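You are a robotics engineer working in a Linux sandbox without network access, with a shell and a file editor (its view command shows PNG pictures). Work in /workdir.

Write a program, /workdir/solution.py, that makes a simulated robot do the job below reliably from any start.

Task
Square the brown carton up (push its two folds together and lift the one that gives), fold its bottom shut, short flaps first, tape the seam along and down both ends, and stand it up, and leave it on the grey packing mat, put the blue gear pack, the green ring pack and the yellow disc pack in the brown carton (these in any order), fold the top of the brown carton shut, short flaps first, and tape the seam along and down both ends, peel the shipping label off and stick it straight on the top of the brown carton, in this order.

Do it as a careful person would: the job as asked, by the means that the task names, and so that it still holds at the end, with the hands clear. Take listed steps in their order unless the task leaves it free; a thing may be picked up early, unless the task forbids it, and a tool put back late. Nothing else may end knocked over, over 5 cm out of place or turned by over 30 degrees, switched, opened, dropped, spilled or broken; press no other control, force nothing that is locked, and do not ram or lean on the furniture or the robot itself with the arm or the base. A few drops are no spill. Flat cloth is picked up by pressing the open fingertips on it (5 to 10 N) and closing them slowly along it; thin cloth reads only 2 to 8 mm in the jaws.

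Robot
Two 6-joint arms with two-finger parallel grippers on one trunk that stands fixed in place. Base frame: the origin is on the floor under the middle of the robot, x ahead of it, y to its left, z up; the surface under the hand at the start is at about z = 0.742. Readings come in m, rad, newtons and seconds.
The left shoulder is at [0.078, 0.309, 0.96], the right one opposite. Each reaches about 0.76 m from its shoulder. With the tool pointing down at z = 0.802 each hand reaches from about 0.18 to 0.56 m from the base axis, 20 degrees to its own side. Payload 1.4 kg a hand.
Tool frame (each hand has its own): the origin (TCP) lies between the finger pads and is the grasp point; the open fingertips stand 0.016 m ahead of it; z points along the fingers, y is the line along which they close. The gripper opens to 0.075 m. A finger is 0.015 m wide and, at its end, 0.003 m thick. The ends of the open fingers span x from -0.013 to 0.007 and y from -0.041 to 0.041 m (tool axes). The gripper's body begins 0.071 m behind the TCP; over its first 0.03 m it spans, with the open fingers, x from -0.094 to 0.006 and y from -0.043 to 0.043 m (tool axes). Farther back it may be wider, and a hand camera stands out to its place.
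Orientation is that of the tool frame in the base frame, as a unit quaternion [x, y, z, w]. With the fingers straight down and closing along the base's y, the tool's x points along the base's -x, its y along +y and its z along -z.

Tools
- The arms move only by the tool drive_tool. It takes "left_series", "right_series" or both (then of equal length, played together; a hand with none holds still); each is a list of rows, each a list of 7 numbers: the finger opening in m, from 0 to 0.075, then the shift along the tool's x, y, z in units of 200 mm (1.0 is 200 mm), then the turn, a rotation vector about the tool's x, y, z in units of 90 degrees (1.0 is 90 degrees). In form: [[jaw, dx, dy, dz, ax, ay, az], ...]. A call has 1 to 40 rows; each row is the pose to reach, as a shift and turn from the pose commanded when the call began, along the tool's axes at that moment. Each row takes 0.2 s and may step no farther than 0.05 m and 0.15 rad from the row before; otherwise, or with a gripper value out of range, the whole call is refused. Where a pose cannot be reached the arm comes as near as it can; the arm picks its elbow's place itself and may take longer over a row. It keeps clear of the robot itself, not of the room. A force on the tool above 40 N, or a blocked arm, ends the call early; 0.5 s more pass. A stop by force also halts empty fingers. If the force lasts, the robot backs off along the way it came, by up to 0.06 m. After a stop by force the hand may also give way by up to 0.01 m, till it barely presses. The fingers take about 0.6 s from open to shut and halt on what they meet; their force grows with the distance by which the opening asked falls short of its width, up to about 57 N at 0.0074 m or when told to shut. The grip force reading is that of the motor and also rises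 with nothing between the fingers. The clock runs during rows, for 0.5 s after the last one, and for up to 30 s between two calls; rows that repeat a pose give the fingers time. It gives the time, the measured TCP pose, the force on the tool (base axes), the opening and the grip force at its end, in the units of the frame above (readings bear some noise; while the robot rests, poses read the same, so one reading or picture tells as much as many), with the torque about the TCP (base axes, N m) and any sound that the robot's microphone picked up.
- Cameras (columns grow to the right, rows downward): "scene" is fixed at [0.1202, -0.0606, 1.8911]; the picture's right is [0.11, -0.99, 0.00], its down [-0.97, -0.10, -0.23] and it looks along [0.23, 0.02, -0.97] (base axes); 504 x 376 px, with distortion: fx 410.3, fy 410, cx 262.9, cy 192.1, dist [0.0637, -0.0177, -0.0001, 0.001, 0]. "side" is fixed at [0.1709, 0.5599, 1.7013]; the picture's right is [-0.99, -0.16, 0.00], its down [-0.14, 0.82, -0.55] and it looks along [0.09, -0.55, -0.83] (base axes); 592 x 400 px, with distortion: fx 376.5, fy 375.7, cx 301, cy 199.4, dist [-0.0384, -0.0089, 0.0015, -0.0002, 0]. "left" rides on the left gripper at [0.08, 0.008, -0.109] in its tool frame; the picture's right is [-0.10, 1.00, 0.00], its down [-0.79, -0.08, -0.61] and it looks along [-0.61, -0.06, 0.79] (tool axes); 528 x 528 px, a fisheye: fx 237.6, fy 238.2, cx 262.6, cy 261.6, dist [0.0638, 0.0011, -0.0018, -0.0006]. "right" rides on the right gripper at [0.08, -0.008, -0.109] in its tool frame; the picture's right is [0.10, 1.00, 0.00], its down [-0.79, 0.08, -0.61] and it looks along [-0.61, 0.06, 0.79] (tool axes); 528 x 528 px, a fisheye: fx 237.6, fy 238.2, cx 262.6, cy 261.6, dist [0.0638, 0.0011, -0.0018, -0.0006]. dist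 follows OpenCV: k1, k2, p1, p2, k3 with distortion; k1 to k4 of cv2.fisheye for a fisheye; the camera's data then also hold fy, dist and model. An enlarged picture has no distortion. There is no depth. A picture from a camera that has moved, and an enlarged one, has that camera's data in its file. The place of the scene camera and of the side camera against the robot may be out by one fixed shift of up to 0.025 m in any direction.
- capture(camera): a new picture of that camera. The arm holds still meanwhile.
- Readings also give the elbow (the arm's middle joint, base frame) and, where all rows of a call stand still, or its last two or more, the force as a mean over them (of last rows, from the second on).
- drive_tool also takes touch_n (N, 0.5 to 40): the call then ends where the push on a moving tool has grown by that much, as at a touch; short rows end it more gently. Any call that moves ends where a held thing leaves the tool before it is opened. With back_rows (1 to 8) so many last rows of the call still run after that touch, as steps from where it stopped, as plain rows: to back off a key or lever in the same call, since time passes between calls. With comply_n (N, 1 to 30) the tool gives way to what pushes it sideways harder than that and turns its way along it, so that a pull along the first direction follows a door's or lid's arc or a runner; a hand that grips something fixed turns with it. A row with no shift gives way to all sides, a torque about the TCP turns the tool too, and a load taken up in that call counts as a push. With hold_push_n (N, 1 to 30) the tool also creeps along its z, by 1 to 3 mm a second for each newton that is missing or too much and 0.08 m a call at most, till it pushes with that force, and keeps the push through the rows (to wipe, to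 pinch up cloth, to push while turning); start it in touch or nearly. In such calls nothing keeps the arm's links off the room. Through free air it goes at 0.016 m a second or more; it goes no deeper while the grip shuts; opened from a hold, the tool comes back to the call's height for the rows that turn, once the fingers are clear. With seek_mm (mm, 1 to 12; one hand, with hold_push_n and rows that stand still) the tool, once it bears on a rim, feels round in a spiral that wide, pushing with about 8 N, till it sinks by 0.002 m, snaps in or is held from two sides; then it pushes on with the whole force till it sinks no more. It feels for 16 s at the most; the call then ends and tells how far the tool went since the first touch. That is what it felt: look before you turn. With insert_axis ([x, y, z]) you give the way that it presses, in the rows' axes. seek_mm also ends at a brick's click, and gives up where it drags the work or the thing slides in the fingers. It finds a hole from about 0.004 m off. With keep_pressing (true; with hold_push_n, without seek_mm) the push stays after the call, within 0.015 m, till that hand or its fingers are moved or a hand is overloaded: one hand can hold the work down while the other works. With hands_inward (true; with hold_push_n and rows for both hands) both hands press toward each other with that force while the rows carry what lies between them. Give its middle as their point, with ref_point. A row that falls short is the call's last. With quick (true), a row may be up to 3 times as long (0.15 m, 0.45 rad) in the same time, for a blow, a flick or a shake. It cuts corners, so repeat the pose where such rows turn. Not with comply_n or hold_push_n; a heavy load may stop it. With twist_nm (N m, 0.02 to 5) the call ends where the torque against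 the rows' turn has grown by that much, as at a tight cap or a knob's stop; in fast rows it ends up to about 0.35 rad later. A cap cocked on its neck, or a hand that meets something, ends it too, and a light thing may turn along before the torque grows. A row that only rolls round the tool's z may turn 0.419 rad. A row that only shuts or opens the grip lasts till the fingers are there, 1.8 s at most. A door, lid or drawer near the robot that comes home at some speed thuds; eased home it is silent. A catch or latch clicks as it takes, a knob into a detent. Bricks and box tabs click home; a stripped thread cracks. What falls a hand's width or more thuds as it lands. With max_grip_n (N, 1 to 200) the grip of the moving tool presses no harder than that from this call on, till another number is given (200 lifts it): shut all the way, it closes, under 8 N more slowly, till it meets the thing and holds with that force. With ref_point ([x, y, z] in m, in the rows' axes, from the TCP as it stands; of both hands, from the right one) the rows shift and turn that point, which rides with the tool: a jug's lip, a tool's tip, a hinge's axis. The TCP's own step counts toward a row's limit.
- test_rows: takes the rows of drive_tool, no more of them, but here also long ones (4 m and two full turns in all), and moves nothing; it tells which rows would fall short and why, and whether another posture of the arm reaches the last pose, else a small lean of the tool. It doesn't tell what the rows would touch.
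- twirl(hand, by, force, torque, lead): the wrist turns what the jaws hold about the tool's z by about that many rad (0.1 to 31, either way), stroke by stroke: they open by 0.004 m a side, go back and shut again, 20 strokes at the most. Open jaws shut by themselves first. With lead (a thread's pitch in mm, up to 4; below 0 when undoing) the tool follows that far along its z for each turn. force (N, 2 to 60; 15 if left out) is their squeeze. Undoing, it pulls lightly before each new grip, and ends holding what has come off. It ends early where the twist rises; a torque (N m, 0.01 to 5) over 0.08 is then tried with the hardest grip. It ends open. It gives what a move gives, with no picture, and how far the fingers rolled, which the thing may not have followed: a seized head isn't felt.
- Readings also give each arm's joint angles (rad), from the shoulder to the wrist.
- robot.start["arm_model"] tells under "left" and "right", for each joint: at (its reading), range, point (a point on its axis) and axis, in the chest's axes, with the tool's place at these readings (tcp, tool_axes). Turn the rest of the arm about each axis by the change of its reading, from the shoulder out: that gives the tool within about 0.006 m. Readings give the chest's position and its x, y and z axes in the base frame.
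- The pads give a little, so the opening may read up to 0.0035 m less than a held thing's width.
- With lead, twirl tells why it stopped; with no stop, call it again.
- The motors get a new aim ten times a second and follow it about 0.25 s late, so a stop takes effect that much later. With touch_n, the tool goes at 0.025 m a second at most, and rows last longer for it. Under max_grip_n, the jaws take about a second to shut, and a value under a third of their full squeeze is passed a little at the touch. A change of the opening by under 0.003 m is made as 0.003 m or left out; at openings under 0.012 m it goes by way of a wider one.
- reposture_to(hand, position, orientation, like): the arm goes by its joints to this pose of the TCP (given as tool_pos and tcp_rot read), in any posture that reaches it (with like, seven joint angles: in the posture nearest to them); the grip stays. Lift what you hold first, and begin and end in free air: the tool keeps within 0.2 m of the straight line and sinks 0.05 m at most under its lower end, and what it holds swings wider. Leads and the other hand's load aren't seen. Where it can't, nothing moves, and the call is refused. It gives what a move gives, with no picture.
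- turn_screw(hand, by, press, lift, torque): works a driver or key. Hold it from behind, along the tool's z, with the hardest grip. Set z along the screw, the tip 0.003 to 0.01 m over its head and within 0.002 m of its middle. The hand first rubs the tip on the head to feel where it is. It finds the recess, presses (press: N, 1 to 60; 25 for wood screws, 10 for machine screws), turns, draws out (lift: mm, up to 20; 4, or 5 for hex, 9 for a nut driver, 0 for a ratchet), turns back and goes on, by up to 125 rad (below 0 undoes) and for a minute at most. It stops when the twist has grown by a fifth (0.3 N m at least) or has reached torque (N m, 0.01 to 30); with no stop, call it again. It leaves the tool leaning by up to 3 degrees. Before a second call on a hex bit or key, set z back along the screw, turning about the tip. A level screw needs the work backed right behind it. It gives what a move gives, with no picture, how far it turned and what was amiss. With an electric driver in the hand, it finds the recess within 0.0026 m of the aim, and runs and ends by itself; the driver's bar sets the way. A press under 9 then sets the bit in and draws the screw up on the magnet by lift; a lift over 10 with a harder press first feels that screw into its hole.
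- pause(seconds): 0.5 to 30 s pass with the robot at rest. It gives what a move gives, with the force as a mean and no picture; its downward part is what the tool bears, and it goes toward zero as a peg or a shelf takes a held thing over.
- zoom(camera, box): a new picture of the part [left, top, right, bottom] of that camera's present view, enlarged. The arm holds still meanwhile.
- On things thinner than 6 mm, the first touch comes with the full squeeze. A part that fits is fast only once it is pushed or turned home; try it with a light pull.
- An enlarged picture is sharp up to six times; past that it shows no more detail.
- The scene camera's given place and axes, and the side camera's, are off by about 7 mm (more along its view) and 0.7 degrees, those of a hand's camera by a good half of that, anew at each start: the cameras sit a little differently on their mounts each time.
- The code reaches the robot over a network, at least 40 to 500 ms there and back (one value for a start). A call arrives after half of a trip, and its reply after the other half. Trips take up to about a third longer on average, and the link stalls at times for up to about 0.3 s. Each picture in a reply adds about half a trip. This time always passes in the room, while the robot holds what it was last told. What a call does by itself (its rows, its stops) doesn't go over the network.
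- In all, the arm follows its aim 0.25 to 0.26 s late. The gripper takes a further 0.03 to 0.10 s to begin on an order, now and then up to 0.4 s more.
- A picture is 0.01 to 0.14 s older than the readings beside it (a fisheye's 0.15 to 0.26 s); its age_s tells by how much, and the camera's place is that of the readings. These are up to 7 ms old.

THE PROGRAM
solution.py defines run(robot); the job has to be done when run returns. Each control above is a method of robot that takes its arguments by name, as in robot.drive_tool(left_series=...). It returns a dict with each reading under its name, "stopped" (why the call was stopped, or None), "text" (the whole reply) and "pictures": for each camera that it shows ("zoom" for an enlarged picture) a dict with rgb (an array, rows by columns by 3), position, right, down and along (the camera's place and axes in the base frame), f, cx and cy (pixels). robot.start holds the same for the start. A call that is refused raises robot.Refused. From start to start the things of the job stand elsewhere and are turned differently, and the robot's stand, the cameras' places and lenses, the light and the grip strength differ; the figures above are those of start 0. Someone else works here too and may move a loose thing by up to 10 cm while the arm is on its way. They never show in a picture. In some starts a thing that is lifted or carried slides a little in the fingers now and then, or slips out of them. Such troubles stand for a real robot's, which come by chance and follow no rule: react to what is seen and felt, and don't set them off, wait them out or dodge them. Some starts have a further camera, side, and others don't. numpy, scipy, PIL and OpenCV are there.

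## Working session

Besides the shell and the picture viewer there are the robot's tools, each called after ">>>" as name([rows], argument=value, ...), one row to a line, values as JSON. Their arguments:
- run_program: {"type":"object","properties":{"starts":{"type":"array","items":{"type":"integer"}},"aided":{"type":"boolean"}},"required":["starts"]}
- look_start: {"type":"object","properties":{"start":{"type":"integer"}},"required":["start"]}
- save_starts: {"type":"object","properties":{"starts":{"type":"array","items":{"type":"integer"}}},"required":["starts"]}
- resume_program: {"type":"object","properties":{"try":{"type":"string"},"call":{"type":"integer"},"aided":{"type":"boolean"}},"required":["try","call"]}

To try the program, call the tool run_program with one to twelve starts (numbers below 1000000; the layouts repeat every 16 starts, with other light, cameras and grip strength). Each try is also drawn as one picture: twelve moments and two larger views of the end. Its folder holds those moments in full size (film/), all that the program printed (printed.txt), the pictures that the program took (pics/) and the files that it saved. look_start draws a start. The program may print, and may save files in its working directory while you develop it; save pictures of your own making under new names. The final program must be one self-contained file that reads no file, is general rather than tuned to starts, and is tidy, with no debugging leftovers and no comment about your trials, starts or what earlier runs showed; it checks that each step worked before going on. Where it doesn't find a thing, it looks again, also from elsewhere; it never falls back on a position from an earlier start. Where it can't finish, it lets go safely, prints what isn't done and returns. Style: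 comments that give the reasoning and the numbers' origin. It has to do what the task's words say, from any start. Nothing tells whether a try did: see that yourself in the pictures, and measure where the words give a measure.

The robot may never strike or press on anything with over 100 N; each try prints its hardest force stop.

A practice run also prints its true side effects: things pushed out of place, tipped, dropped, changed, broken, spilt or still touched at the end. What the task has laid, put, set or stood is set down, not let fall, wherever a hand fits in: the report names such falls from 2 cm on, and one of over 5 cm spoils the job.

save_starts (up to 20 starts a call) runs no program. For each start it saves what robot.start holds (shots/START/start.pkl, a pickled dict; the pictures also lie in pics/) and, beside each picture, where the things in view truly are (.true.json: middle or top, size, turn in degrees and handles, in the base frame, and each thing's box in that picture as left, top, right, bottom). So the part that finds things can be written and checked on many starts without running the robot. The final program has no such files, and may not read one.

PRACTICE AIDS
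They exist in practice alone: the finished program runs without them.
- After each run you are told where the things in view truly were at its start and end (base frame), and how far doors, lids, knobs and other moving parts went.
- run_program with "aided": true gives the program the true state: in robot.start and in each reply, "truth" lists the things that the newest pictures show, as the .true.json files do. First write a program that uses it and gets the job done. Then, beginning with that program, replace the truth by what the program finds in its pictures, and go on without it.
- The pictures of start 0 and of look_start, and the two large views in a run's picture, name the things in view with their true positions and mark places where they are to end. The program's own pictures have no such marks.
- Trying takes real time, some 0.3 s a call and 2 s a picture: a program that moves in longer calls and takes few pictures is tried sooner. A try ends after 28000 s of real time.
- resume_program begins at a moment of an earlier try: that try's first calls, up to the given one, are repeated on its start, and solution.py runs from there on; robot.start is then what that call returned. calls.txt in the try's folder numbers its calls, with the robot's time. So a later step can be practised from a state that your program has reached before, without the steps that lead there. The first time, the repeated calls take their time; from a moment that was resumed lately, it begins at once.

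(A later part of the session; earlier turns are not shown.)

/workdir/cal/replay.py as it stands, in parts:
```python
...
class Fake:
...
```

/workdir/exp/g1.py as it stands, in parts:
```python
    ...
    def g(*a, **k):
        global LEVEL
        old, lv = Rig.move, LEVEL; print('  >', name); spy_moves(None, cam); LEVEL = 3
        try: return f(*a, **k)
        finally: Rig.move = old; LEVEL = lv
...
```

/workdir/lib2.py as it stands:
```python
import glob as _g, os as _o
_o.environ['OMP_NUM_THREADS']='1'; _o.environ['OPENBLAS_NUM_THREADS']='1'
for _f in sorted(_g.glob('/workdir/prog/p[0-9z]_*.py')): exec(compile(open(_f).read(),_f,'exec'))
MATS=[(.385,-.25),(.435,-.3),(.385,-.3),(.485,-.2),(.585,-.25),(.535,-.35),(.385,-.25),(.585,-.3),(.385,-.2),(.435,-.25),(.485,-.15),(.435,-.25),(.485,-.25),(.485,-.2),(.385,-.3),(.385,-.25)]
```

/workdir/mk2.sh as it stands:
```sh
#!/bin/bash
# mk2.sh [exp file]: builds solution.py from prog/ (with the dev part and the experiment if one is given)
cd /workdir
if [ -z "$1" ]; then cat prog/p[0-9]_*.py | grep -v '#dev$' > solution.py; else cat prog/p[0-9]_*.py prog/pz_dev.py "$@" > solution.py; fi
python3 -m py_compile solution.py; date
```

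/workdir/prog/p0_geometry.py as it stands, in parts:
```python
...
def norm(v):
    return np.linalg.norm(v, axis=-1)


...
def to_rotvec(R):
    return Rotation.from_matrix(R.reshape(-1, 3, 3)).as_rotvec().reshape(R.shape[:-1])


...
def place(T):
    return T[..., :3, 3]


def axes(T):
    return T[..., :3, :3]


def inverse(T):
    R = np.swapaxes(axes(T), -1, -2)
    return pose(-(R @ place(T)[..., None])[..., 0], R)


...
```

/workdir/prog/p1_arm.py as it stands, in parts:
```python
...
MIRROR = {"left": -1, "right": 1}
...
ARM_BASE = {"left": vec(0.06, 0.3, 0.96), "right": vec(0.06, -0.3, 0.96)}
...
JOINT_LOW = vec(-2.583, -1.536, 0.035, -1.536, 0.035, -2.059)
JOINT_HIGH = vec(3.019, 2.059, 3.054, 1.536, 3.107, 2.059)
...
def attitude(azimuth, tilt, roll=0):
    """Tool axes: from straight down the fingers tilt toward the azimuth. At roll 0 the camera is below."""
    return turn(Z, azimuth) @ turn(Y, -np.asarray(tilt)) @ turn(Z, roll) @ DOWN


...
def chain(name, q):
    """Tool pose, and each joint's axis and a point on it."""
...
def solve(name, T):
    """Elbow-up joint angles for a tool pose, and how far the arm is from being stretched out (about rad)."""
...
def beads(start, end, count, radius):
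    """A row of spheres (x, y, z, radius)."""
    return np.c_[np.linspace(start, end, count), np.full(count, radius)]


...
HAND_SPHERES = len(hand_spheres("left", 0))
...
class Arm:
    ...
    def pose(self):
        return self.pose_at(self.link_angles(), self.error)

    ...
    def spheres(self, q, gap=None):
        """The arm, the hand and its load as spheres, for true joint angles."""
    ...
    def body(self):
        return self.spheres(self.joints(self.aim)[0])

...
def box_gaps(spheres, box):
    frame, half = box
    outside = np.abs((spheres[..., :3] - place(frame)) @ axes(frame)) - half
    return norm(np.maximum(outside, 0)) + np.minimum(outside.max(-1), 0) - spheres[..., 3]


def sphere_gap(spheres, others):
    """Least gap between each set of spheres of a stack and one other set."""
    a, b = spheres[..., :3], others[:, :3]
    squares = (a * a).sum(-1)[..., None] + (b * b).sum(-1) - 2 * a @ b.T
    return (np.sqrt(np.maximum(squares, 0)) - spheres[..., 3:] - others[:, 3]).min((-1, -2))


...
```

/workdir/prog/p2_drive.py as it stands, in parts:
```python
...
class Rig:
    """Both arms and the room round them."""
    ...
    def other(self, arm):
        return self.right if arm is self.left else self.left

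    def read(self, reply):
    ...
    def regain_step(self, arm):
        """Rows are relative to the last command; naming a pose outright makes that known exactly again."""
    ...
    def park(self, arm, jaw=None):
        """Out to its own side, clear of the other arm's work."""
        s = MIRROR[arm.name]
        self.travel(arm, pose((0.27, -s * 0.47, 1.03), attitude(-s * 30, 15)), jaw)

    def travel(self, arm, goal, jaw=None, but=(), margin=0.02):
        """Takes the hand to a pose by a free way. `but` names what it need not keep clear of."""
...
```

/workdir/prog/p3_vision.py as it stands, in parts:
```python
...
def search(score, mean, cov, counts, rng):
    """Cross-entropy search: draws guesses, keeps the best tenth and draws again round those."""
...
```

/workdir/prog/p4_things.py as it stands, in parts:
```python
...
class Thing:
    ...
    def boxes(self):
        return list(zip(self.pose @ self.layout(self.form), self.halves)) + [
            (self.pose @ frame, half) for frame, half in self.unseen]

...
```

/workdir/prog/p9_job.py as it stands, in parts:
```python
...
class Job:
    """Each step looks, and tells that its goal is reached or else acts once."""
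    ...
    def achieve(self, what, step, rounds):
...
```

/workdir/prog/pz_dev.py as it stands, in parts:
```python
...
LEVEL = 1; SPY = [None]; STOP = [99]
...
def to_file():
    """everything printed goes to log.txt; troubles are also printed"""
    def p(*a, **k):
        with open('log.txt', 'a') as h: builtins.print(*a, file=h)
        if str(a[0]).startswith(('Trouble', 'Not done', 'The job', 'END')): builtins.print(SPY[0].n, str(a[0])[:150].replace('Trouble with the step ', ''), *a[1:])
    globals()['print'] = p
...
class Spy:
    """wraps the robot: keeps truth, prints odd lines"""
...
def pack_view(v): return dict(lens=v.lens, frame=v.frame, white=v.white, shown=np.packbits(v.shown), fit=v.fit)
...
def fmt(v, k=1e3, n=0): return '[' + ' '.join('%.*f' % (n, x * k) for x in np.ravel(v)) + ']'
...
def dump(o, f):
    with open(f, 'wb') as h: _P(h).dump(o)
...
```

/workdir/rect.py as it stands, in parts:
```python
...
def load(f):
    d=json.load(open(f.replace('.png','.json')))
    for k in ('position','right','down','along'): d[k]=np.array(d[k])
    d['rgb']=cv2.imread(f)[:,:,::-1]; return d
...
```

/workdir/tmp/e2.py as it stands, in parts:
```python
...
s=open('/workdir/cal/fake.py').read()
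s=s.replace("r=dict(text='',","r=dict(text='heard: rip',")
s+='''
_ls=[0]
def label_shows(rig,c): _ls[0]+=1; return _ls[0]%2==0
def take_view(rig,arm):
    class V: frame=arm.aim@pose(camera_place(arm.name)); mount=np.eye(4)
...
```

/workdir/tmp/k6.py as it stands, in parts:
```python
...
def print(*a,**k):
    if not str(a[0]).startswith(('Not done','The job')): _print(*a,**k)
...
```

```bash
cd /workdir; sed -n '/^def take_view/,$p' prog/p3_vision.py; grep -n "COLOURS" -A14 prog/p3_vision.py | head -24; head -c 1500 runs/102_start46/log.txt
```

```text
def take_view(rig, arm):
    """A picture of this hand. Where the mat shows, it corrects the camera's pose and the arm's model."""
    picture = rig.read(rig.robot.capture(camera=arm.name))["pictures"][arm.name]
    camera = camera_model(arm, picture)
    view = View(picture, camera(arm.error))
    view.fit = 0
    for each in rig.arms:
        view.hide(each.spheres(each.joints(each.pose)[0], each.gap)[:ARM_SPHERES])
    view.hide_box(*rig.boxes["crossbar"])
    if rig.mat is not None:
        J = slope(lambda error: twist_between(view.frame, camera(error)), arm.error)
        loaded = norm(arm.push) + arm.weight
        cov = J @ arm.error_cov @ J.T + np.diag((PICTURE_SD * (1 + loaded / 2)) ** 2)
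        twist, cov_after, view.fit = fit_mat(view, rig.mat, cov)
        if view.fit > 0.25 and twist @ np.linalg.solve(cov, twist) < 50:
            learn(arm, J, cov, twist, cov_after)
            view.frame = nudged(view.frame, twist)
            inside, outside = (view.sample(view.log, view.project(carry(rig.mat, MAT_POINTS + MAT_OUTWARD * w)))
                               for w in (-0.005, 0.005))
            good = mat_to_table(inside, outside)
            if good.sum() > 25:
                arm.tints.append(np.median(view.tint(inside[good]), 0) - MAT_TINT)
    view.mount = inverse(arm.pose) @ camera(arm.error)
    if arm.tints:
        view.white = np.median(arm.tints, 0)
    return view


def calibrate_mount(arm, views, given_mount):
    """Ties the fingertips to the camera. The brightest value of each pixel over several pictures shows the dark
    open fingers on a light ground; their outline (tool frame) was measured in such pictures."""
    corners = [(-0.0391, 0.0378, -0.03), (-0.0078, 0.0378, 0.016), (0.0052, 0.0378, 0.016),
               (0.0052, 0.0406, 0.016), (0.0077, 0.0438, -0.0141), (0.0077, 0.0505, -0.03)]
    points, along = polygon(corners, 0.0025, closed=False)
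    outward = np.where(points[:, 1:2] < 0.0379, -Y, np.where(points[:, 2:] > 0.0159, Z, Y))
    points, along, outward = (np.vstack([a, a * (1, -1, 1)]) for a in (points, along, outward))
    view = View(dict(views[0].lens, rgb=np.max([v.lens["rgb"] for v in views], 0)), given_mount)

    def seen_as(twist):
        return given_mount @ inverse(nudged(given_mount, twist))

    def likeness(twists):
        inside, outside = (view.sample(view.log, view.project(carry(seen_as(twists), points + outward * w)))
                           for w in (-0.0012, 0.0012))
        return np.clip((outside - inside).min(-1), 0, 0.8).mean(-1)

    def outline(*_):
        return np.zeros(len(points), int), points, along, outward, lambda i, o: (o - i).min(-1) > 0.35

    mean, cov = arm.error[12:], arm.error_cov[12:, 12:]
    guess = search(likeness, mean, 2 * cov, (2000, 500, 500, 500), np.random.default_rng(0))
    twist, cov_after, fit = refine([view], lambda t: seen_as(t)[None], outline, guess, mean, cov, (5, 3, 3))
    if fit > 0.6:
        learn(arm, np.eye(18)[12:], cov, twist - mean, cov_after)


def in_sight(arm, tools, points):
    """For a stack of tool poses: the share of the points that the hand's camera shows beside its fingers."""
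    p = (carry(inverse(tools), points) - camera_place(arm.name)) @ turn(Y, -37.7)
    angle = np.arctan2(norm(p[..., :2]), p[..., 2])
    down, aside = np.moveaxis(unit(p[..., :2]) * angle[..., None] * (-1, 1), -1, 0)
    return ((angle < 1.08) & (down < np.maximum(-0.1, np.abs(aside) - 0.42))).mean(-1)


def viewpoints(rig, arm, points, distance, elevation=(35, 90), count=3000):
    """Tool poses, free and within reach, from which the camera shows most of the points; and that share."""
    rng = rig.rng
    R = attitude(rng.uniform(-180, 180, count), 90 - rng.uniform(*elevation, count), rng.uniform(-180, 180, count))
    eye = points.mean(0) - R @ (turn(Y, -10) @ Z) * rng.uniform(*distance, (count, 1))
    tools = holding(eye, R, camera_place(arm.name))
    tools = tools[arm.joints(tools)[1] > 0.2][:300]
    tools = tools[gaps(arm.spheres(arm.joints(tools)[0]), rig.obstacles(), rig.other(arm).body()).min(-1) > 0.03]
    return tools, in_sight(arm, tools, points)


def find_mat(rig):
    """First sight of the mat, from high over the middle of the right arm's reach."""
    arm = rig.right
    for y, azimuth in ((-0.25, 0), (-0.2, 30), (-0.35, -15)):
        rig.travel(arm, pose((0.33, y, 1.03), attitude(azimuth, 20)))
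        view = take_view(rig, arm)

        def mats(x):    # the mat's x and y, and a turn of the camera
            moved = nudged(view.frame, np.concatenate([0 * x[..., 2:], x[..., 2:]], -1))
            return view.frame @ inverse(moved) @ flat_pose(x[..., 0], x[..., 1], 0, MAT_Z)

        x = search(lambda x: sum(mat_likeness(view, mats(x), w) for w in (0.005, 0.012, 0.025)),
                   vec(0.48, y, 0, 0, 0), np.diag(vec(0.12, 0.14, 0.035, 0.035, 0.06) ** 2),
                   (20000, 3000, 1500, 1500, 1500, 1500), rig.rng)
        rig.mat = flat_pose(x[0], x[1], 0, MAT_Z)
        if take_view(rig, arm).fit > 0.45:
            return
        rig.mat, arm.error_cov = None, np.diag(ERROR_SD ** 2)
        arm.set_error(ERROR_MEAN)
    raise Mishap("the grey mat is not to be seen")


def calibrate(rig, arm):
    """Looks at the mat from where the arm's model is least sure, till five pictures have shown it well.
    Gives these, and the hand's mean place in them: true, and as read."""
    outline, views, places = carry(rig.mat, MAT_POINTS[::4]), [], []
    for _ in range(10):
        tools, share = viewpoints(rig, arm, outline, (0.28, 0.62), (25, 90))
        tools = tools[share >= min(0.8, 0.9 * share.max())][:25]
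        angles = arm.joints(tools)[0] - arm.error[:6]
        J = slope(lambda error: twist_between(tools, arm.pose_at(angles, error)), arm.error)
        doubt = np.linalg.slogdet(J @ arm.error_cov @ J.transpose(0, 2, 1) + np.diag(PICTURE_SD ** 2))[1]
        rig.travel(arm, tools[np.argmax(doubt - norm(angles - arm.q) if views else -norm(angles - arm.q))], OPEN)
        view = take_view(rig, arm)
        if view.fit > 0.4:
            views.append(view)
            places.append((place(arm.pose), place(arm.reading)))
        if len(views) == 5:
            calibrate_mount(arm, views, inverse(arm.reading) @ given_frame(view.lens))
            return views, np.mean(places, 0)
    raise Mishap(f"the {arm.name} camera doesn't show the mat well enough")


def get_bearings(rig):
    """Finds the mat and calibrates both arms by it. Gives the pictures that were taken on the way."""
    # Till the things are found, all the table counts as covered a hand high.
    rig.boxes["unseen"] = pose((0.7, 0, MAT_Z)), vec(0.6, 1.2, 0.09)
    rig.park(rig.left)
    find_mat(rig)
    # A leaflet on a stand leans back behind the mat; the arms keep out of that whole space.
    leaflet, half = pose((0.39, -0.09, 0.07), turn(Y, 36)), vec(0.11, 0.3, 0.2)
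    rig.boxes["leaflet"] = rig.mat @ leaflet, half
    views, (true, read) = calibrate(rig, rig.right)
    # The first sight of the mat was some centimetres off, and the arm's base has taken that up. Readings of
    # the hand's place err by only a few millimetres, so they tell how to move everything back.
    back = pose(read * (1, 1, 0), spin(Z, -rig.right.error[11])) @ pose(-true * (1, 1, 0))
    rig.mat = back @ rig.mat
    rig.boxes["leaflet"] = rig.mat @ leaflet, half
    origin, error = pose(ARM_BASE["right"]), rig.right.error.copy()
    error[6:12] = twist_between(origin, back @ rig.right.base() @ origin)
    rig.right.set_error(error)
    for view in views:
        view.frame = back @ view.frame
    rig.park(rig.right)
    return views + calibrate(rig, rig.left)[0]


7:COLOURS = {"card": ((0.11, 0.34), (0.17, 0.56), (-2.4, 9)),
8-           "blue": ((-0.9, -0.17), (-0.9, -0.15), (-2.4, 9)),
9-           "green": ((-1.0, -0.2), (0.05, 0.7), (-2.4, 9)),
10-           "yellow": ((-0.12, 0.3), (0.62, 2.0), (-2.4, 9)),
11-           "orange": ((0.32, 0.75), (0.55, 1.4), (-2.4, 9)),
12-           "red": ((0.55, 1.8), (-0.15, 0.5), (-2.4, 9)),
13-           "dark": ((-0.2, 0.1), (-0.25, 0.15), (-9, -0.72)),
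14-           "white": ((-0.15, 0.15), (-0.2, 0.2), (-0.5, 9))}
15-MAT_TINT = vec(-0.04, -0.05)
16-
17-
18-class View:
19-    """A picture of a hand's fisheye camera, and where that camera truly stood."""
20-
21-    def __init__(self, picture, frame):
--
75:        low, high = np.transpose(COLOURS[colour])
76-        if pale and colour not in ("card", "dark", "white"):
77-            low[:2], high[:2] = np.minimum(low, 0.4 * low)[:2], np.maximum(high, 0.4 * high)[:2]
78-        values = np.concatenate([self.tint(log), log.max(-1, keepdims=True) - self.light], -1)
79-        # An overexposed channel is in truth brighter than it reads, so a ratio may be larger, too.
80-        glare = np.concatenate([log[..., :2] > math.log(246), log[..., :1] > 9], -1) * np.maximum(low, 0) * 0.6
81-        return ((values > low - glare) & (values < high)).all(-1)
82-
   >> 15 ["right hand out of reach, approached as far as the arm can: row 7 (row 7: the arm would meet the robot's body; short by 0.008 m and 0.07 rad)"]
Trouble with the step 'find the things': a move was cut short (out of reach).
   found carton 0.85 gun 0.84 feeder 0.00 green pack 0.85 blue pack 0.93 yellow pack 0.59
   >> 49 ["left hand out of reach, approached as far as the arm can: row 9 (row 9: the arm would meet the robot's body; short by 0.011 m and 0.105 rad)"]
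Trouble with the step 'find the things': a move was cut short (out of reach).
   found carton 0.85 gun 0.84 feeder 0.00 green pack 0.85 blue pack 0.93 yellow pack 0.59
   found carton 0.85 gun 0.84 feeder 0.00 green pack 0.85 blue pack 0.93 yellow pack 0.59
Not done: find the things; make room; slide the flat carton into reach; square the carton up; stand it on its top; fold the left bottom flap; fold the right bottom flap; fold the back bottom flap; fold the front bottom flap; tape the bottom; lay the gun aside; stand the carton up; put the green pack in; put the blue pack in; put the yellow pack in; fold the left top flap; fold the right top flap; fold the back top flap; fold the front top flap; tape the top; put the gun back; stick the label on; leave the carton on the mat
END real 182 cpu 10
```

```bash
cd /workdir; sed -n 12,17p runs/102_start46/calls.txt | cut -c1-300; ls runs/102_start46 runs/102_start46/pics | head -60; cat cal/replay.py | head -40; ls exp | tr '\n' ' '
```

```text
12 21.4 s capture
13 24.8 s drive_tool
14 25.1 s capture
15 27.8 s drive_tool
16 29.7 s drive_tool
17 31.4 s drive_tool
runs/102_start46:
calls.txt
film
film.png
log.txt
pics
printed.txt
solution.py

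runs/102_start46/pics:
000_left.json
000_left.png
000_right.json
000_right.png
000_scene.json
000_scene.png
000_side.json
000_side.png
006_right.json
006_right.png
007_right.json
007_right.png
010_right.json
010_right.png
013_right.json
013_right.png
015_right.json
015_right.png
018_right.json
018_right.png
033_right.json
033_right.png
034_right.json
034_right.png
037_right.json
037_right.png
039_right.json
039_right.png
042_right.json
042_right.png
045_right.json
045_right.png
047_right.json
047_right.png
051_left.json
051_left.png
054_left.json
054_left.png
056_left.json
056_left.png
059_left.json
059_left.png
061_left.json
061_left.png
075_left.json
075_left.png
077_right.json
077_right.png
080_left.json
080_left.png
exec(open('/workdir/lib2.py').read())
import sys,time
class Fake:
    class Refused(Exception): pass
    def __init__(s): s.start=dict(left_tool_pos=[.27,.45,.97],right_tool_pos=[.22,-.52,.97],**{h+k:v for h in('left','right') for k,v in(('_tcp_rot',[0,1,0,0]),('_finger_gap',.075),('_ft_force',[0,0,0]))}); s.r0=dict(s.start)
    def set(s,e):
        h=e['h']; s.r=dict(s.r0,pictures={h:e['pic']}); s.r[h+'_tool_pos']=place(e['T']); s.r[h+'_tcp_rot']=Rotation.from_matrix(axes(e['T'])).as_quat(); s.r[h+'_finger_gap']=e['gap']
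    def capture(s,camera): return s.r
def overlay(v,pts=(),sc=.6):
    o=np.ascontiguousarray(v.lens['rgb'][...,::-1]).copy(); o[v.shown==0]=o[v.shown==0]//2+np.uint8([60,0,60])
    for P,c in pts:
        for p in v.project(P): cv2.circle(o,(int(round(p[0])),int(round(p[1]))),1,c,-1)
    return cv2.resize(o,None,fx=sc,fy=sc,interpolation=cv2.INTER_AREA)
def sheet(ims,cols,f='/workdir/tmp/a.png'):
    ims=ims+[0*ims[0]]*(-len(ims)%cols); cv2.imwrite(f,np.vstack([np.hstack(ims[i:i+cols]) for i in range(0,len(ims),cols)]))
def load_run(f):
    d=pickle.load(open(f,'rb')); vs=[unpack_view(v) for v in d['views']]
    W=d['mat']@pose(-vec(*d['truth']['grey packing mat']['top']))   # truth -> model world
    return vs,d['truth'],W,d['mat']
RUNS=sorted(glob.glob('/workdir/runs/06[01]_start*/views.pkl'))
def tpose(t,W,k='centre'): return W@pose(vec(*t[k]),turn(Z,t['yaw']))
def crop(v,c,size,pts=(),px=360):
    """pinhole-like enlargement round the point c"""
    d=unit(c-place(v.frame)); r=unit(np.cross(d,Z)+1e-6); dn=np.cross(d,r); g=(np.arange(px)/px-.5)*size
    P=c+g[None,:,None]*r+g[:,None,None]*dn; uv=v.project(P).astype(np.float32)
    o=cv2.remap(np.ascontiguousarray(v.lens['rgb'][...,::-1]),uv,None,cv2.INTER_CUBIC); m=v.sample(v.shown,uv)==0; o[m]=o[m]//2+np.uint8([40,0,40])
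    e=place(v.frame); D=norm(c-e)
    for Q,col in pts:
        if len(Q)==0: continue
        w=Q-e; w=w*(D/(w@d))[:,None]
        for a,b in zip((w@r/size+.5)*px,(w@dn/size+.5)*px):
            if abs(a)<5000 and abs(b)<5000: cv2.circle(o,(int(round(a)),int(round(b))),1,col,-1)
    return o
def best_views(vs,c,n): return sorted([v for v in vs if v.sees(c[None])[0]],key=lambda v:norm(place(v.frame)-c))[:n]
def outl(t,v):
    F=t.frames(np.r_[np.zeros(6),t.form]); part,local,*_=t.outline(v,F); return np.einsum("nij,nj->ni",axes(F)[part],local)+place(F)[part]
e1.py e10.py e11.py e12.py e13.py e14.py e15.py e16.py e17.py e18.py e19.py e2.py e20.py e21.py e22.py e23.py e24.py e25.py e26.py e27.py e28.py e29.py e3.py e30.py e31.py e32.py e33.py e34.py e35.py e36.py e37.py e38.py e39.py e4.py e40.py e41.py e42.py e5.py e6.py e7.py e8.py e9.py f1.py f10.py f11.py f12.py f13.py f14.py f2.py f3.py f4.py f5.py f6.py f7.py f8.py f9.py g1.py g2.py g3.py 
```

```bash
cd /workdir; cat cal/fake.py | head -80; cat tmp/k6.py; cat tmp/all.sh; grep -l test_rows exp/*
```

```text
"""kinematic stand-in for the robot, to test reach and free ways on all layouts"""
exec(open('/workdir/cal/replay.py').read())
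import json
def load_truth(s):
    T={}
    for f in glob.glob('/workdir/shots/%d/pics/*.true.json'%s):
        d=json.load(open(f))
        for t in (d if isinstance(d,list) else d.get('things',d)): T[t['name']]=t
    return T
class Kin:
    class Refused(Exception): pass
    def __init__(s,truth):
        s.T={h:pose((.27,-MIRROR[h]*.47,1.03),attitude(-MIRROR[h]*30,15)) for h in MIRROR}; s.gap={h:.075 for h in MIRROR}; s.start=s.reply(); s.start['truth']=list(truth.values()); s.held=.003
    def reply(s):
        r=dict(text='heard: rip',stopped=None,time=0)
        for h in MIRROR: r.update({h+'_tool_pos':place(s.T[h]),h+'_tcp_rot':Rotation.from_matrix(axes(s.T[h])).as_quat(),h+'_finger_gap':s.gap[h],h+'_ft_force':[0,0,0]})
        return r
    def drive_tool(s,**kw):
        for h in MIRROR:
            if h+'_series' in kw: r=np.array(kw[h+'_series'][-1]); s.T[h]=s.T[h]@pose(r[1:4]*.2,from_rotvec(r[4:]*math.pi/2)); s.gap[h]=max(r[0],s.held)
        return s.reply()
    def reposture_to(s,**kw): return s.reply()
def fake_rig(l):
    T=load_truth(l); spy=Spy(Kin(T)); spy.fake=1; rig=Rig(spy); rig.mat=flat_pose(*MATS[l],0,MAT_Z)
    rig.boxes['leaflet']=rig.mat@pose((0.39,-0.09,0.07),turn(Y,36)),vec(.11,.3,.2)
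    for a in rig.arms: a.command_for=lambda q,push,before,a=a: chain(a.name,q)[0]; a.link_angles=lambda a=a:a.q; a.error=a.error*0
    rig.lose_step(rig.arms)
    c=Carton(); t=T['brown carton inside']; p=carry(tpose(t,np.eye(4),'top'),vec(.075,.045,0)); c.lay(p[0],p[1],t['yaw'],False)
    gun=new_gun(); gun.pose=flat_pose(MATS[l][0]-.016,MATS[l][1]-.341,10,.769); fe=new_feeder(); fe.pose=tpose(T['shipping label'],np.eye(4))@pose(-LABEL_PLACE)
    ps=[new_pack(k) for k in PACK_SIZES]
    for p,n in zip(ps,('blue gear pack','green ring pack','yellow disc pack')): p.pose=tpose(T[n],np.eye(4))
    rig.things=[c,gun,fe]+ps
    return rig
def take_view(rig,arm):
    class V: frame=arm.aim@pose(camera_place(arm.name)); mount=np.eye(4)
    return V
def _fit(self,*a,**k): self.share=1; return 1
Thing.fit=_fit
Carton.scan=lambda *a:None

_pick_up=pick_up
def pick_up(rig,arm,thing,grip,opening,width,*a,**k):
    rig.robot.r.held=width; _pick_up(rig,arm,thing,grip,opening,width,*a,**k); rig.robot.r.held=.003
Carton.merit=lambda s,v:1

_ls=[0]
def label_shows(rig,c): _ls[0]+=1; return _ls[0]%2==0
def take_view(rig,arm):
    class V: frame=arm.aim@pose(camera_place(arm.name)); mount=np.eye(4)
    return V
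# whole job from a given step on the fake: k6.py LEVEL first last layouts
exec(open('/workdir/cal/fake.py').read()); LEVEL=int(sys.argv[1]); first,last=int(sys.argv[2]),int(sys.argv[3])
def mark(job,name): 
    if LEVEL>=0: o.append('%d:'%job.count+fmt([f for f,n in FREE],1,2)); FREE.clear()
_ach=Job.achieve
def achieve(self,what,step,rounds):
    for _ in range(rounds):
        try:
            self.empty_hands()
            if step(): return True
        except Mishap as e: o.append(str(e)); return False
Job.achieve=achieve
_print=print
def print(*a,**k):
    if not str(a[0]).startswith(('Not done','The job')): _print(*a,**k)
for l in (map(int,sys.argv[4:]) if sys.argv[4:] else range(16)):
    t0=time.time(); FREE.clear(); o=[]; rig=fake_rig(l); job=Job(rig.robot); job.rig=rig; job.carton,job.gun,job.feeder,b,g,y=rig.things; job.packs=[g,b,y]; job.gun_home=job.gun.pose; c=job.carton
    def put(g): c.lay(*place(g)[:2],heading(g[:3,0]),True)
    job.count=1; job.achieve('room',job.make_room,6); mark(job,'')
    if first>4: c.form[0]=87; put(job.goal('bottom up'))
    if first>8: c.form[1:5]=41,102,41,102
    if first>9: c.form[1:5]=90,102,90,102
    if first>11: c.form[5:]=c.form[1:5]; c.form[1:5]=0; put(job.goal('upright'))
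    if first>14:
        for p,at in zip(job.packs,((0,.048,.027),(0,-.008,.027),(0,-.008,.056))): p.pose=c.foot@pose(at); job.packed[p]=pose(at)
    if first>18: c.form[1:5]=41,90,41,90
    if first>19: c.form[1:5]=90
    job.count=first; STOP[0]=last+1; job.work()
    print(l,fmt(place(c.pose)),*o,'%.0fs'%(time.time()-t0),flush=True)
#!/bin/bash
cd /workdir; (timeout 570 python3 tmp/k6.py $1 $2 $3 0 1 2 3 4 5 6 7 > tmp/o1 2>&1 &  timeout 570 python3 tmp/k6.py $1 $2 $3 8 9 10 11 12 13 14 15 > tmp/o2 2>&1; wait); cat tmp/o1 tmp/o2 | cut -c1-260
exp/f12.py
```

```bash
cd /workdir; cat exp/f12.py | head -30; cat > exp/h1.py <<'E'

def run(robot):
    global LEVEL; LEVEL=1; to_file()
    job=Job(Spy(robot)); rig=job.rig; s=SPY[0]
    if abs(robot.start['right_tool_pos'][0]-0.3241)>1e-3:
        try:
            job.achieve('find',job.survey,2)
        finally:
            dump(dict(views=[pack_view(v) for v in job.views],truth=s.truth,mat=rig.mat),'views.pkl')
        return
    rng=np.random.default_rng(1); out=[]
    for arm in rig.arms:
        rig.park(rig.other(arm)); rig.travel(arm,pose((.33,ARM_BASE[arm.name][1],1.03),attitude(0,10))); rig.regain_step(arm)
        q0=solve(arm.name,arm.command)[0]; n=0
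        while n<260:
            q=rng.uniform(JOINT_LOW+.15,JOINT_HIGH-.15); q[0]=rng.uniform(-1.3,1.0); T=chain(arm.name,q)[0]
            if not(.8<T[2,3]<1.25 and T[2,2]<.3 and norm(T[:2,3]-ARM_BASE[arm.name][:2])<.3) or norm(solve(arm.name,T)[0]-q)>1e-3: continue
            qs=np.linspace(q0,q,31)[1:]; steps=inverse(arm.command)@chain(arm.name,qs)[0]
            rows=np.c_[np.full(len(steps),.075),place(steps)/.2,to_rotvec(axes(steps))/(math.pi/2)].tolist()
            try: r=robot.test_rows(**{arm.name+'_series':rows})['text']
            except robot.Refused as e: r='refused '+str(e)
            out.append((arm.name,qs,r)); n+=1
    dump(out,'probe.pkl')
E
./mk2.sh exp/h1.py
```

```text
def run(robot):
    global LEVEL; LEVEL=0
    rig=resume(robot,'087_start22/state_297.pkl'); L,R=rig.arms; carton=rig.things[0]; rng=np.random.default_rng(2)
    def rows(arm,qs):
        st=inverse(arm.command)@chain(arm.name,np.array(qs))[0]
        return np.c_[np.full(len(st),arm.jaw),place(st)/.2,to_rotvec(axes(st))/(math.pi/2)].tolist()
    t=Taping(rig,carton); out=[]; top0=t.top; L.jaw=0
    qL0=solve('left',L.command)[0]; qR0=solve('right',R.command)[0]
    while len(out)<330:
        t.top=flat_pose(rng.uniform(.4,.52),rng.uniform(-.26,-.1),rng.uniform(-95,-65),rng.choice([.92,.846]))
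        qR,sl=solve('right',t.tools([t.stretches['far'][-1]],vec(100,62,rng.uniform(-5,30)))[0])
        Rr=attitude(rng.uniform(-70,30),rng.uniform(25,60),rng.uniform(-100,100))
        qL,s2=solve('left',t.top@holding(vec(rng.uniform(-.07,.05),rng.uniform(-.06,.06),-.03),Rr))
        ok=lambda q,s: s>.05 and (q>JOINT_LOW+.05).all() and (q<JOINT_HIGH-.05).all()
        if not(ok(qR,sl) and ok(qL,s2)): continue
        up=qL-vec(0,.35,0,0,0,0); down=qL+vec(0,.25,0,0,0,0); up2=qL-vec(0,.6,0,0,0,0)
        ls=list(np.linspace(qL0,up2,5)[1:])+[up2]*4+list(np.linspace(up,down,31)); rs=[qR0]*4+list(np.linspace(qR0,qR,5)[1:])+[qR]*31
        r=robot.test_rows(left_series=rows(L,ls),right_series=rows(R,rs))
        out.append((np.array(ls),qR,r['text']))
    pickle.dump(out,open('probe.pkl','wb')); print(len(out))
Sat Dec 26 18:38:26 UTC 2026
```

>>> run_program(starts=[0,46], aided=true)

```text
start 0: the program ran to its end; ended at 56 s after 528 calls; force stops 0; side effects: none; picture: runs/103_start0/film.png
truly, at the start (base frame, m): brown carton middle [0.372, -0.163, 0.744], turned -104.0 degrees; grey packing mat top [0.385, -0.25, 0.742], turned -90.0 degrees; blue gear pack middle [0.348, 0.047, 0.754], turned -89.0 degrees; brown carton inside top [0.328, -0.152, 0.82], turned -104.0 degrees; green ring pack middle [0.223, 0.098, 0.755], turned -176.0 degrees; yellow disc pack middle [0.422, 0.076, 0.754], turned -21.0 degrees; shipping label middle [0.505, 0.128, 0.815], turned -121.0 degrees; brown carton back wall middle [0.335, -0.309, 0.753], turned to 178.0 degrees (shut 90.0, open 0.0); brown carton back bottom flap middle [0.249, -0.287, 0.753], turned to 0.0 degrees (shut 90.0, open 0.0); brown carton front bottom flap middle [0.285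, -0.141, 0.744], turned to 0.0 degrees (shut 90.0, open 0.0); brown carton left wall middle [0.38, -0.129, 0.75], turned to 2.0 degrees (shut 90.0, open 0.0); brown carton left bottom flap middle [0.298, -0.108, 0.75], turned to 0.0 degrees (shut 90.0, open 0.0); brown carton back top flap middle [0.421, -0.33, 0.753], turned to 0.0 degrees (shut 90.0, open 0.0); brown carton front top flap middle [0.458, -0.185, 0.744], turned to 0.0 degrees (shut 90.0, open 0.0); brown carton left top flap middle [0.463, -0.15, 0.75], turned to 0.0 degrees (shut 90.0, open 0.0); red tape gun middle [0.369, -0.591, 0.769], turned 10.0 degrees
truly, at the end (base frame, m): brown carton middle [0.372, -0.163, 0.744], turned -104.0 degrees; grey packing mat top [0.385, -0.25, 0.742], turned -90.0 degrees; blue gear pack middle [0.348, 0.047, 0.754], turned -89.0 degrees; brown carton inside top [0.328, -0.152, 0.82], turned -104.0 degrees; green ring pack middle [0.223, 0.098, 0.755], turned -176.0 degrees; yellow disc pack middle [0.422, 0.076, 0.754], turned -21.0 degrees; shipping label middle [0.505, 0.128, 0.815], turned -121.0 degrees; brown carton back wall middle [0.335, -0.309, 0.753], turned to 178.0 degrees (shut 90.0, open 0.0); brown carton back bottom flap middle [0.249, -0.287, 0.753], turned to 0.0 degrees (shut 90.0, open 0.0); brown carton back top flap middle [0.421, -0.33, 0.753], turned to 0.0 degrees (shut 90.0, open 0.0); brown carton front bottom flap middle [0.285, -0.141, 0.744], turned to 0.0 degrees (shut 90.0, open 0.0); brown carton left wall middle [0.38, -0.129, 0.75], turned to 2.0 degrees (shut 90.0, open 0.0); brown carton front top flap middle [0.458, -0.185, 0.744], turned to 0.0 degrees (shut 90.0, open 0.0); brown carton left bottom flap middle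 [0.298, -0.108, 0.75], turned to 0.0 degrees (shut 90.0, open 0.0); brown carton left top flap middle [0.463, -0.15, 0.75], turned to 0.0 degrees (shut 90.0, open 0.0); red tape gun middle [0.369, -0.591, 0.769], turned 10.0 degrees
truly, parts that move: brown carton back wall turns from 90 (shut) to 0 (open) degrees: 178 at the start, 178 to 178 on the way, 178 at the end; brown carton back bottom flap turns from 90 (shut) to 0 (open) degrees: 0 at the start, 0 to 0 on the way, 0 at the end; brown carton front bottom flap turns from 90 (shut) to 0 (open) degrees: 0 at the start, 0 to 0 on the way, 0 at the end; brown carton left wall turns from 90 (shut) to 0 (open) degrees: 2 at the start, 2 to 2 on the way, 2 at the end; brown carton left bottom flap turns from 90 (shut) to 0 (open) degrees: 0 at the start, 0 to 0 on the way, 0 at the end; brown carton back top flap turns from 90 (shut) to 0 (open) degrees: 0 at the start, 0 to 0 on the way, 0 at the end; brown carton front top flap turns from 90 (shut) to 0 (open) degrees: 0 at the start, 0 to 0 on the way, 0 at the end; brown carton left top flap turns from 90 (shut) to 0 (open) degrees: 0 at the start, 0 to 0 on the way, 0 at the end

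start 46: the program ran to its end; ended at 116 s after 56 calls; force stops 0; side effects: none; picture: runs/103_start46/film.png
truly, at the start (base frame, m): brown carton middle [0.341, -0.294, 0.744], turned -84.0 degrees; grey packing mat top [0.385, -0.3, 0.742], turned -90.0 degrees; blue gear pack middle [0.426, 0.098, 0.754], turned -161.0 degrees; brown carton inside top [0.296, -0.298, 0.82], turned -84.0 degrees; green ring pack middle [0.241, -0.043, 0.755], turned -4.0 degrees; yellow disc pack middle [0.315, 0.092, 0.754], turned 27.0 degrees; shipping label middle [0.527, -0.027, 0.815], turned -61.0 degrees; brown carton left wall middle [0.337, -0.259, 0.75], turned to 2.0 degrees (shut 90.0, open 0.0); brown carton left bottom flap middle [0.253, -0.267, 0.75], turned to 0.0 degrees (shut 90.0, open 0.0); brown carton front bottom flap middle [0.252, -0.303, 0.744], turned to 0.0 degrees (shut 90.0, open 0.0); brown carton left top flap middle [0.422, -0.25, 0.75], turned to 0.0 degrees (shut 90.0, open 0.0); brown carton front top flap middle [0.429, -0.285, 0.744], turned to 0.0 degrees (shut 90.0, open 0.0); brown carton back wall middle [0.356, -0.443, 0.753], turned to 178.0 degrees (shut 90.0, open 0.0); brown carton back bottom flap middle [0.267, -0.452, 0.753], turned to 0.0 degrees (shut 90.0, open 0.0); brown carton back top flap middle [0.444, -0.434, 0.753], turned to 0.0 degrees (shut 90.0, open 0.0); brown carton right bottom flap middle [0.275, -0.486, 0.746], turned to -0.0 degrees (shut 90.0, open 0.0)
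truly, at the end (base frame, m): brown carton middle [0.341, -0.294, 0.744], turned -84.0 degrees; grey packing mat top [0.385, -0.3, 0.742], turned -90.0 degrees; blue gear pack middle [0.426, 0.098, 0.754], turned -161.0 degrees; brown carton inside top [0.296, -0.298, 0.82], turned -84.0 degrees; green ring pack middle [0.241, -0.043, 0.755], turned -4.0 degrees; yellow disc pack middle [0.315, 0.092, 0.754], turned 27.0 degrees; shipping label middle [0.527, -0.027, 0.815], turned -61.0 degrees; brown carton back bottom flap middle [0.267, -0.452, 0.753], turned to 0.0 degrees (shut 90.0, open 0.0); brown carton right bottom flap middle [0.275, -0.486, 0.746], turned to -0.0 degrees (shut 90.0, open 0.0); brown carton back wall middle [0.356, -0.443, 0.753], turned to 178.0 degrees (shut 90.0, open 0.0); red tape gun middle [0.369, -0.641, 0.769], turned 10.0 degrees; brown carton back top flap middle [0.444, -0.434, 0.753], turned to 0.0 degrees (shut 90.0, open 0.0); brown carton front bottom flap middle [0.252, -0.303, 0.744], turned to 0.0 degrees (shut 90.0, open 0.0); brown carton left bottom flap middle [0.253, -0.267, 0.75], turned to 0.0 degrees (shut 90.0, open 0.0); brown carton left wall middle [0.337, -0.259, 0.75], turned to 2.0 degrees (shut 90.0, open 0.0); brown carton front top flap middle [0.429, -0.285, 0.744], turned to 0.0 degrees (shut 90.0, open 0.0)
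truly, parts that move: brown carton left wall turns from 90 (shut) to 0 (open) degrees: 2 at the start, 2 to 2 on the way, 2 at the end; brown carton left bottom flap turns from 90 (shut) to 0 (open) degrees: 0 at the start, 0 to 0 on the way, 0 at the end; brown carton front bottom flap turns from 90 (shut) to 0 (open) degrees: 0 at the start, 0 to 0 on the way, 0 at the end; brown carton left top flap turns from 90 (shut) to 0 (open) degrees: 0 at the start, 0 to 0 on the way, 0 at the end; brown carton front top flap turns from 90 (shut) to 0 (open) degrees: 0 at the start, 0 to 0 on the way, 0 at the end; brown carton back wall turns from 90 (shut) to 0 (open) degrees: 178 at the start, 178 to 178 on the way, 178 at the end; brown carton back bottom flap turns from 90 (shut) to 0 (open) degrees: 0 at the start, 0 to 0 on the way, 0 at the end; brown carton back top flap turns from 90 (shut) to 0 (open) degrees: 0 at the start, 0 to 0 on the way, 0 at the end
15 'find': a move was cut short (out of reach).
49 'find': a move was cut short (out of reach).
```

```bash
cd /workdir; cat > tmp/m1.py <<'E'
exec(open('/workdir/cal/replay.py').read())
import re,collections
out=pickle.load(open('/workdir/runs/103_start0/probe.pkl','rb'))
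print(collections.Counter(re.sub(r'[\d.]+','#',r)[:130] for _,_,r in out).most_common(8))
for n,qs,r in out[:60]:
    if 'body' in r: print(r[:400]); break
E
python3 tmp/m1.py
```

```text
[('every row is in reach', 308), ("left hand would fall short: row #, #, #, #, #, #, #, #, #, #, #, #, #, # (row #: the arm would meet the robot's body; short by # m", 12), ("left hand would fall short: row #, #, #, #, #, #, #, #, #, #, #, # (row #: the arm would meet the robot's body; short by # m and #", 11), ("left hand would fall short: row #, # (row #: the arm would meet the robot's body; short by # m and # rad; no clear posture reaches", 10), ("left hand would fall short: row #, #, #, #, #, #, #, #, #, #, #, #, #, #, # (row #: the arm would meet the robot's body; short by ", 10), ("right hand would fall short: row #, #, #, #, #, #, #, #, #, #, #, # (row #: the arm would meet the robot's body; short by # m and ", 10), ("left hand would fall short: row #, #, #, #, #, #, # (row #: the arm would meet the robot's body; short by # m and # rad; no clear ", 9), ("right hand would fall short: row #, #, #, #, #, #, #, #, #, #, # (row #: the arm would meet the robot's body; short by # m and # r", 9)]
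left hand would fall short: row 18, 19, 20, 21, 22, 23, 24, 25, 26, 27, 28, 29, 30 (row 18: the arm would meet the robot's body; short by 0.009 m and 0.035 rad; no clear posture reaches the last pose from here)
```

```bash
cd /workdir; cat > tmp/m1.py <<'E'
exec(open('/workdir/cal/replay.py').read())
import re,collections
out=pickle.load(open('/workdir/runs/103_start0/probe.pkl','rb'))
rig=Rig(Spy(Fake()))
for a in rig.arms: a.error=a.error*0
good=[];bad=[]
for n,qs,r in out:
    a=rig.left if n=='left' else rig.right
    if 'every row' in r: good+= [(a,q) for q in qs[::2]]
    elif 'body' in r:
        k=int(re.search(r'row (\d+)',r).group(1)); good+=[(a,q) for q in qs[:k-1]]; bad.append((a,qs[k-1]))
    else: print(r[:150])
def feats(a,q):
    sp=a.spheres(q,.075); T,ax,pv=chain(a.name,q); hand=sp[:HAND_SPHERES+4]
    f={n:box_gaps(sp,b).min() for n,b in rig.boxes.items() if n!='table'}
    f['other']=sphere_gap(sp,rig.other(a).spheres(solve(rig.other(a).name,pose((0.27, MIRROR[a.name] * 0.47, 1.03), attitude(MIRROR[a.name] * 30, 15)))[0]))
    B=ARM_BASE[a.name]
    f['col']=sphere_gap(hand,beads(B-.1*Z,B,5,0))
    f['upper']=sphere_gap(hand,beads(pv[1],pv[2],10,0))
    f['fore']=sphere_gap(hand[:HAND_SPHERES],beads(pv[2],pv[3],10,0))
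    return f
G=[feats(*g) for g in good]; Bd=[feats(*b) for b in bad]
keys=list(G[0]); Gm=np.array([[g[k] for k in keys] for g in G]); Bm=np.array([[g[k] for k in keys] for g in Bd])
print(keys,len(G),len(Bd)); print('good pct',fmt(np.percentile(Gm,0,axis=0)),fmt(np.percentile(Gm,.3,axis=0)),fmt(np.percentile(Gm,2,axis=0)))
rest=Bm[:,0]>.01
print((~rest).sum(),'by crossbar')
o=np.argsort(-Bm[:,3]); 
for i in o[rest[o]][:60:2]: print(bad[i][0].name[0],fmt(Bm[i]),fmt(bad[i][1],1,2))
pickle.dump(([(a.name,q) for a,q in good],[(a.name,q) for a,q in bad]),open('/workdir/tmp/body.pkl','wb'))
E
python3 tmp/m1.py
```

```text
left hand would fall short: row 27 (row 27: joint 4 at its end (1 is at the shoulder); short by 0.015 m and 4.363 rad; another posture of the arm reac
right hand would fall short: row 30 (row 30: joint 4 at its end (1 is at the shoulder); short by 0.007 m and 2.897 rad; another posture of the arm rea
right hand would fall short: row 28 (row 28: joint 4 at its end (1 is at the shoulder); short by 0.014 m and 4.014 rad; another posture of the arm rea
right hand would fall short: row 30 (row 30: joint 4 at its end (1 is at the shoulder); short by 0.013 m and 4.398 rad; another posture of the arm rea
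['crossbar', 'mast', 'other', 'col', 'upper', 'fore'] 8840 208
good pct [-15 -32 241 35 28 32] [-7 27 290 59 40 32] [4 82 341 75 55 32]
158 by crossbar
l [11 257 530 95 41 36] [-0.68 0.19 2.38 1.26 2.49 0.19]
l [44 180 467 84 27 33] [-0.46 -0.24 2.34 1.33 2.06 0.21]
r [50 131 426 75 56 32] [-0.68 -0.49 2.54 0.62 1.70 0.21]
l [55 165 459 72 52 36] [-0.39 -0.39 2.50 0.84 2.42 0.63]
l [62 200 408 69 28 35] [0.63 -0.32 2.34 1.32 2.26 0.44]
l [20 190 421 68 51 33] [0.60 -0.15 2.48 0.85 2.06 -0.07]
l [76 146 440 65 47 37] [-0.61 -0.42 2.46 0.86 2.55 0.41]
l [36 143 404 64 45 33] [0.50 -0.96 2.64 0.99 1.16 0.51]
r [66 212 444 64 44 37] [0.61 -0.75 2.68 1.20 2.62 -0.10]
l [111 35 350 63 33 34] [-0.98 -0.95 2.34 1.26 2.14 0.24]
l [20 257 532 63 53 33] [-0.86 0.16 2.33 1.31 1.79 -0.53]
r [22 210 435 62 54 38] [0.03 0.19 2.50 0.80 0.47 -0.41]
r [40 174 398 61 41 36] [0.26 -0.32 2.45 0.99 0.70 -0.56]
r [53 154 456 60 35 32] [-0.35 -0.58 2.40 1.16 1.47 -0.20]
r [36 162 455 57 37 34] [-0.48 -0.36 2.40 1.04 2.24 0.34]
r [30 137 415 55 36 33] [0.76 -0.78 2.57 1.07 1.92 1.21]
l [28 183 439 54 34 32] [0.51 -0.81 2.58 1.10 1.48 -1.45]
r [62 166 426 54 34 34] [0.20 -0.61 2.44 1.33 1.06 0.19]
l [53 141 363 53 38 34] [0.52 -0.50 2.40 1.12 0.89 -0.50]
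r [40 123 411 51 37 32] [0.59 -0.45 2.44 1.28 1.46 1.09]
l [38 184 467 51 40 33] [-0.69 -0.18 2.41 1.34 1.83 -0.16]
r [38 144 400 50 31 36] [0.27 -0.17 2.43 1.36 0.63 -1.08]
r [56 190 496 49 31 32] [-0.01 -0.92 2.50 1.16 1.72 -0.72]
l [57 168 456 42 30 33] [0.50 -0.96 2.53 1.22 2.07 1.26]
r [23 239 493 31 34 32] [-0.07 0.20 2.38 1.37 1.71 -0.13]
```

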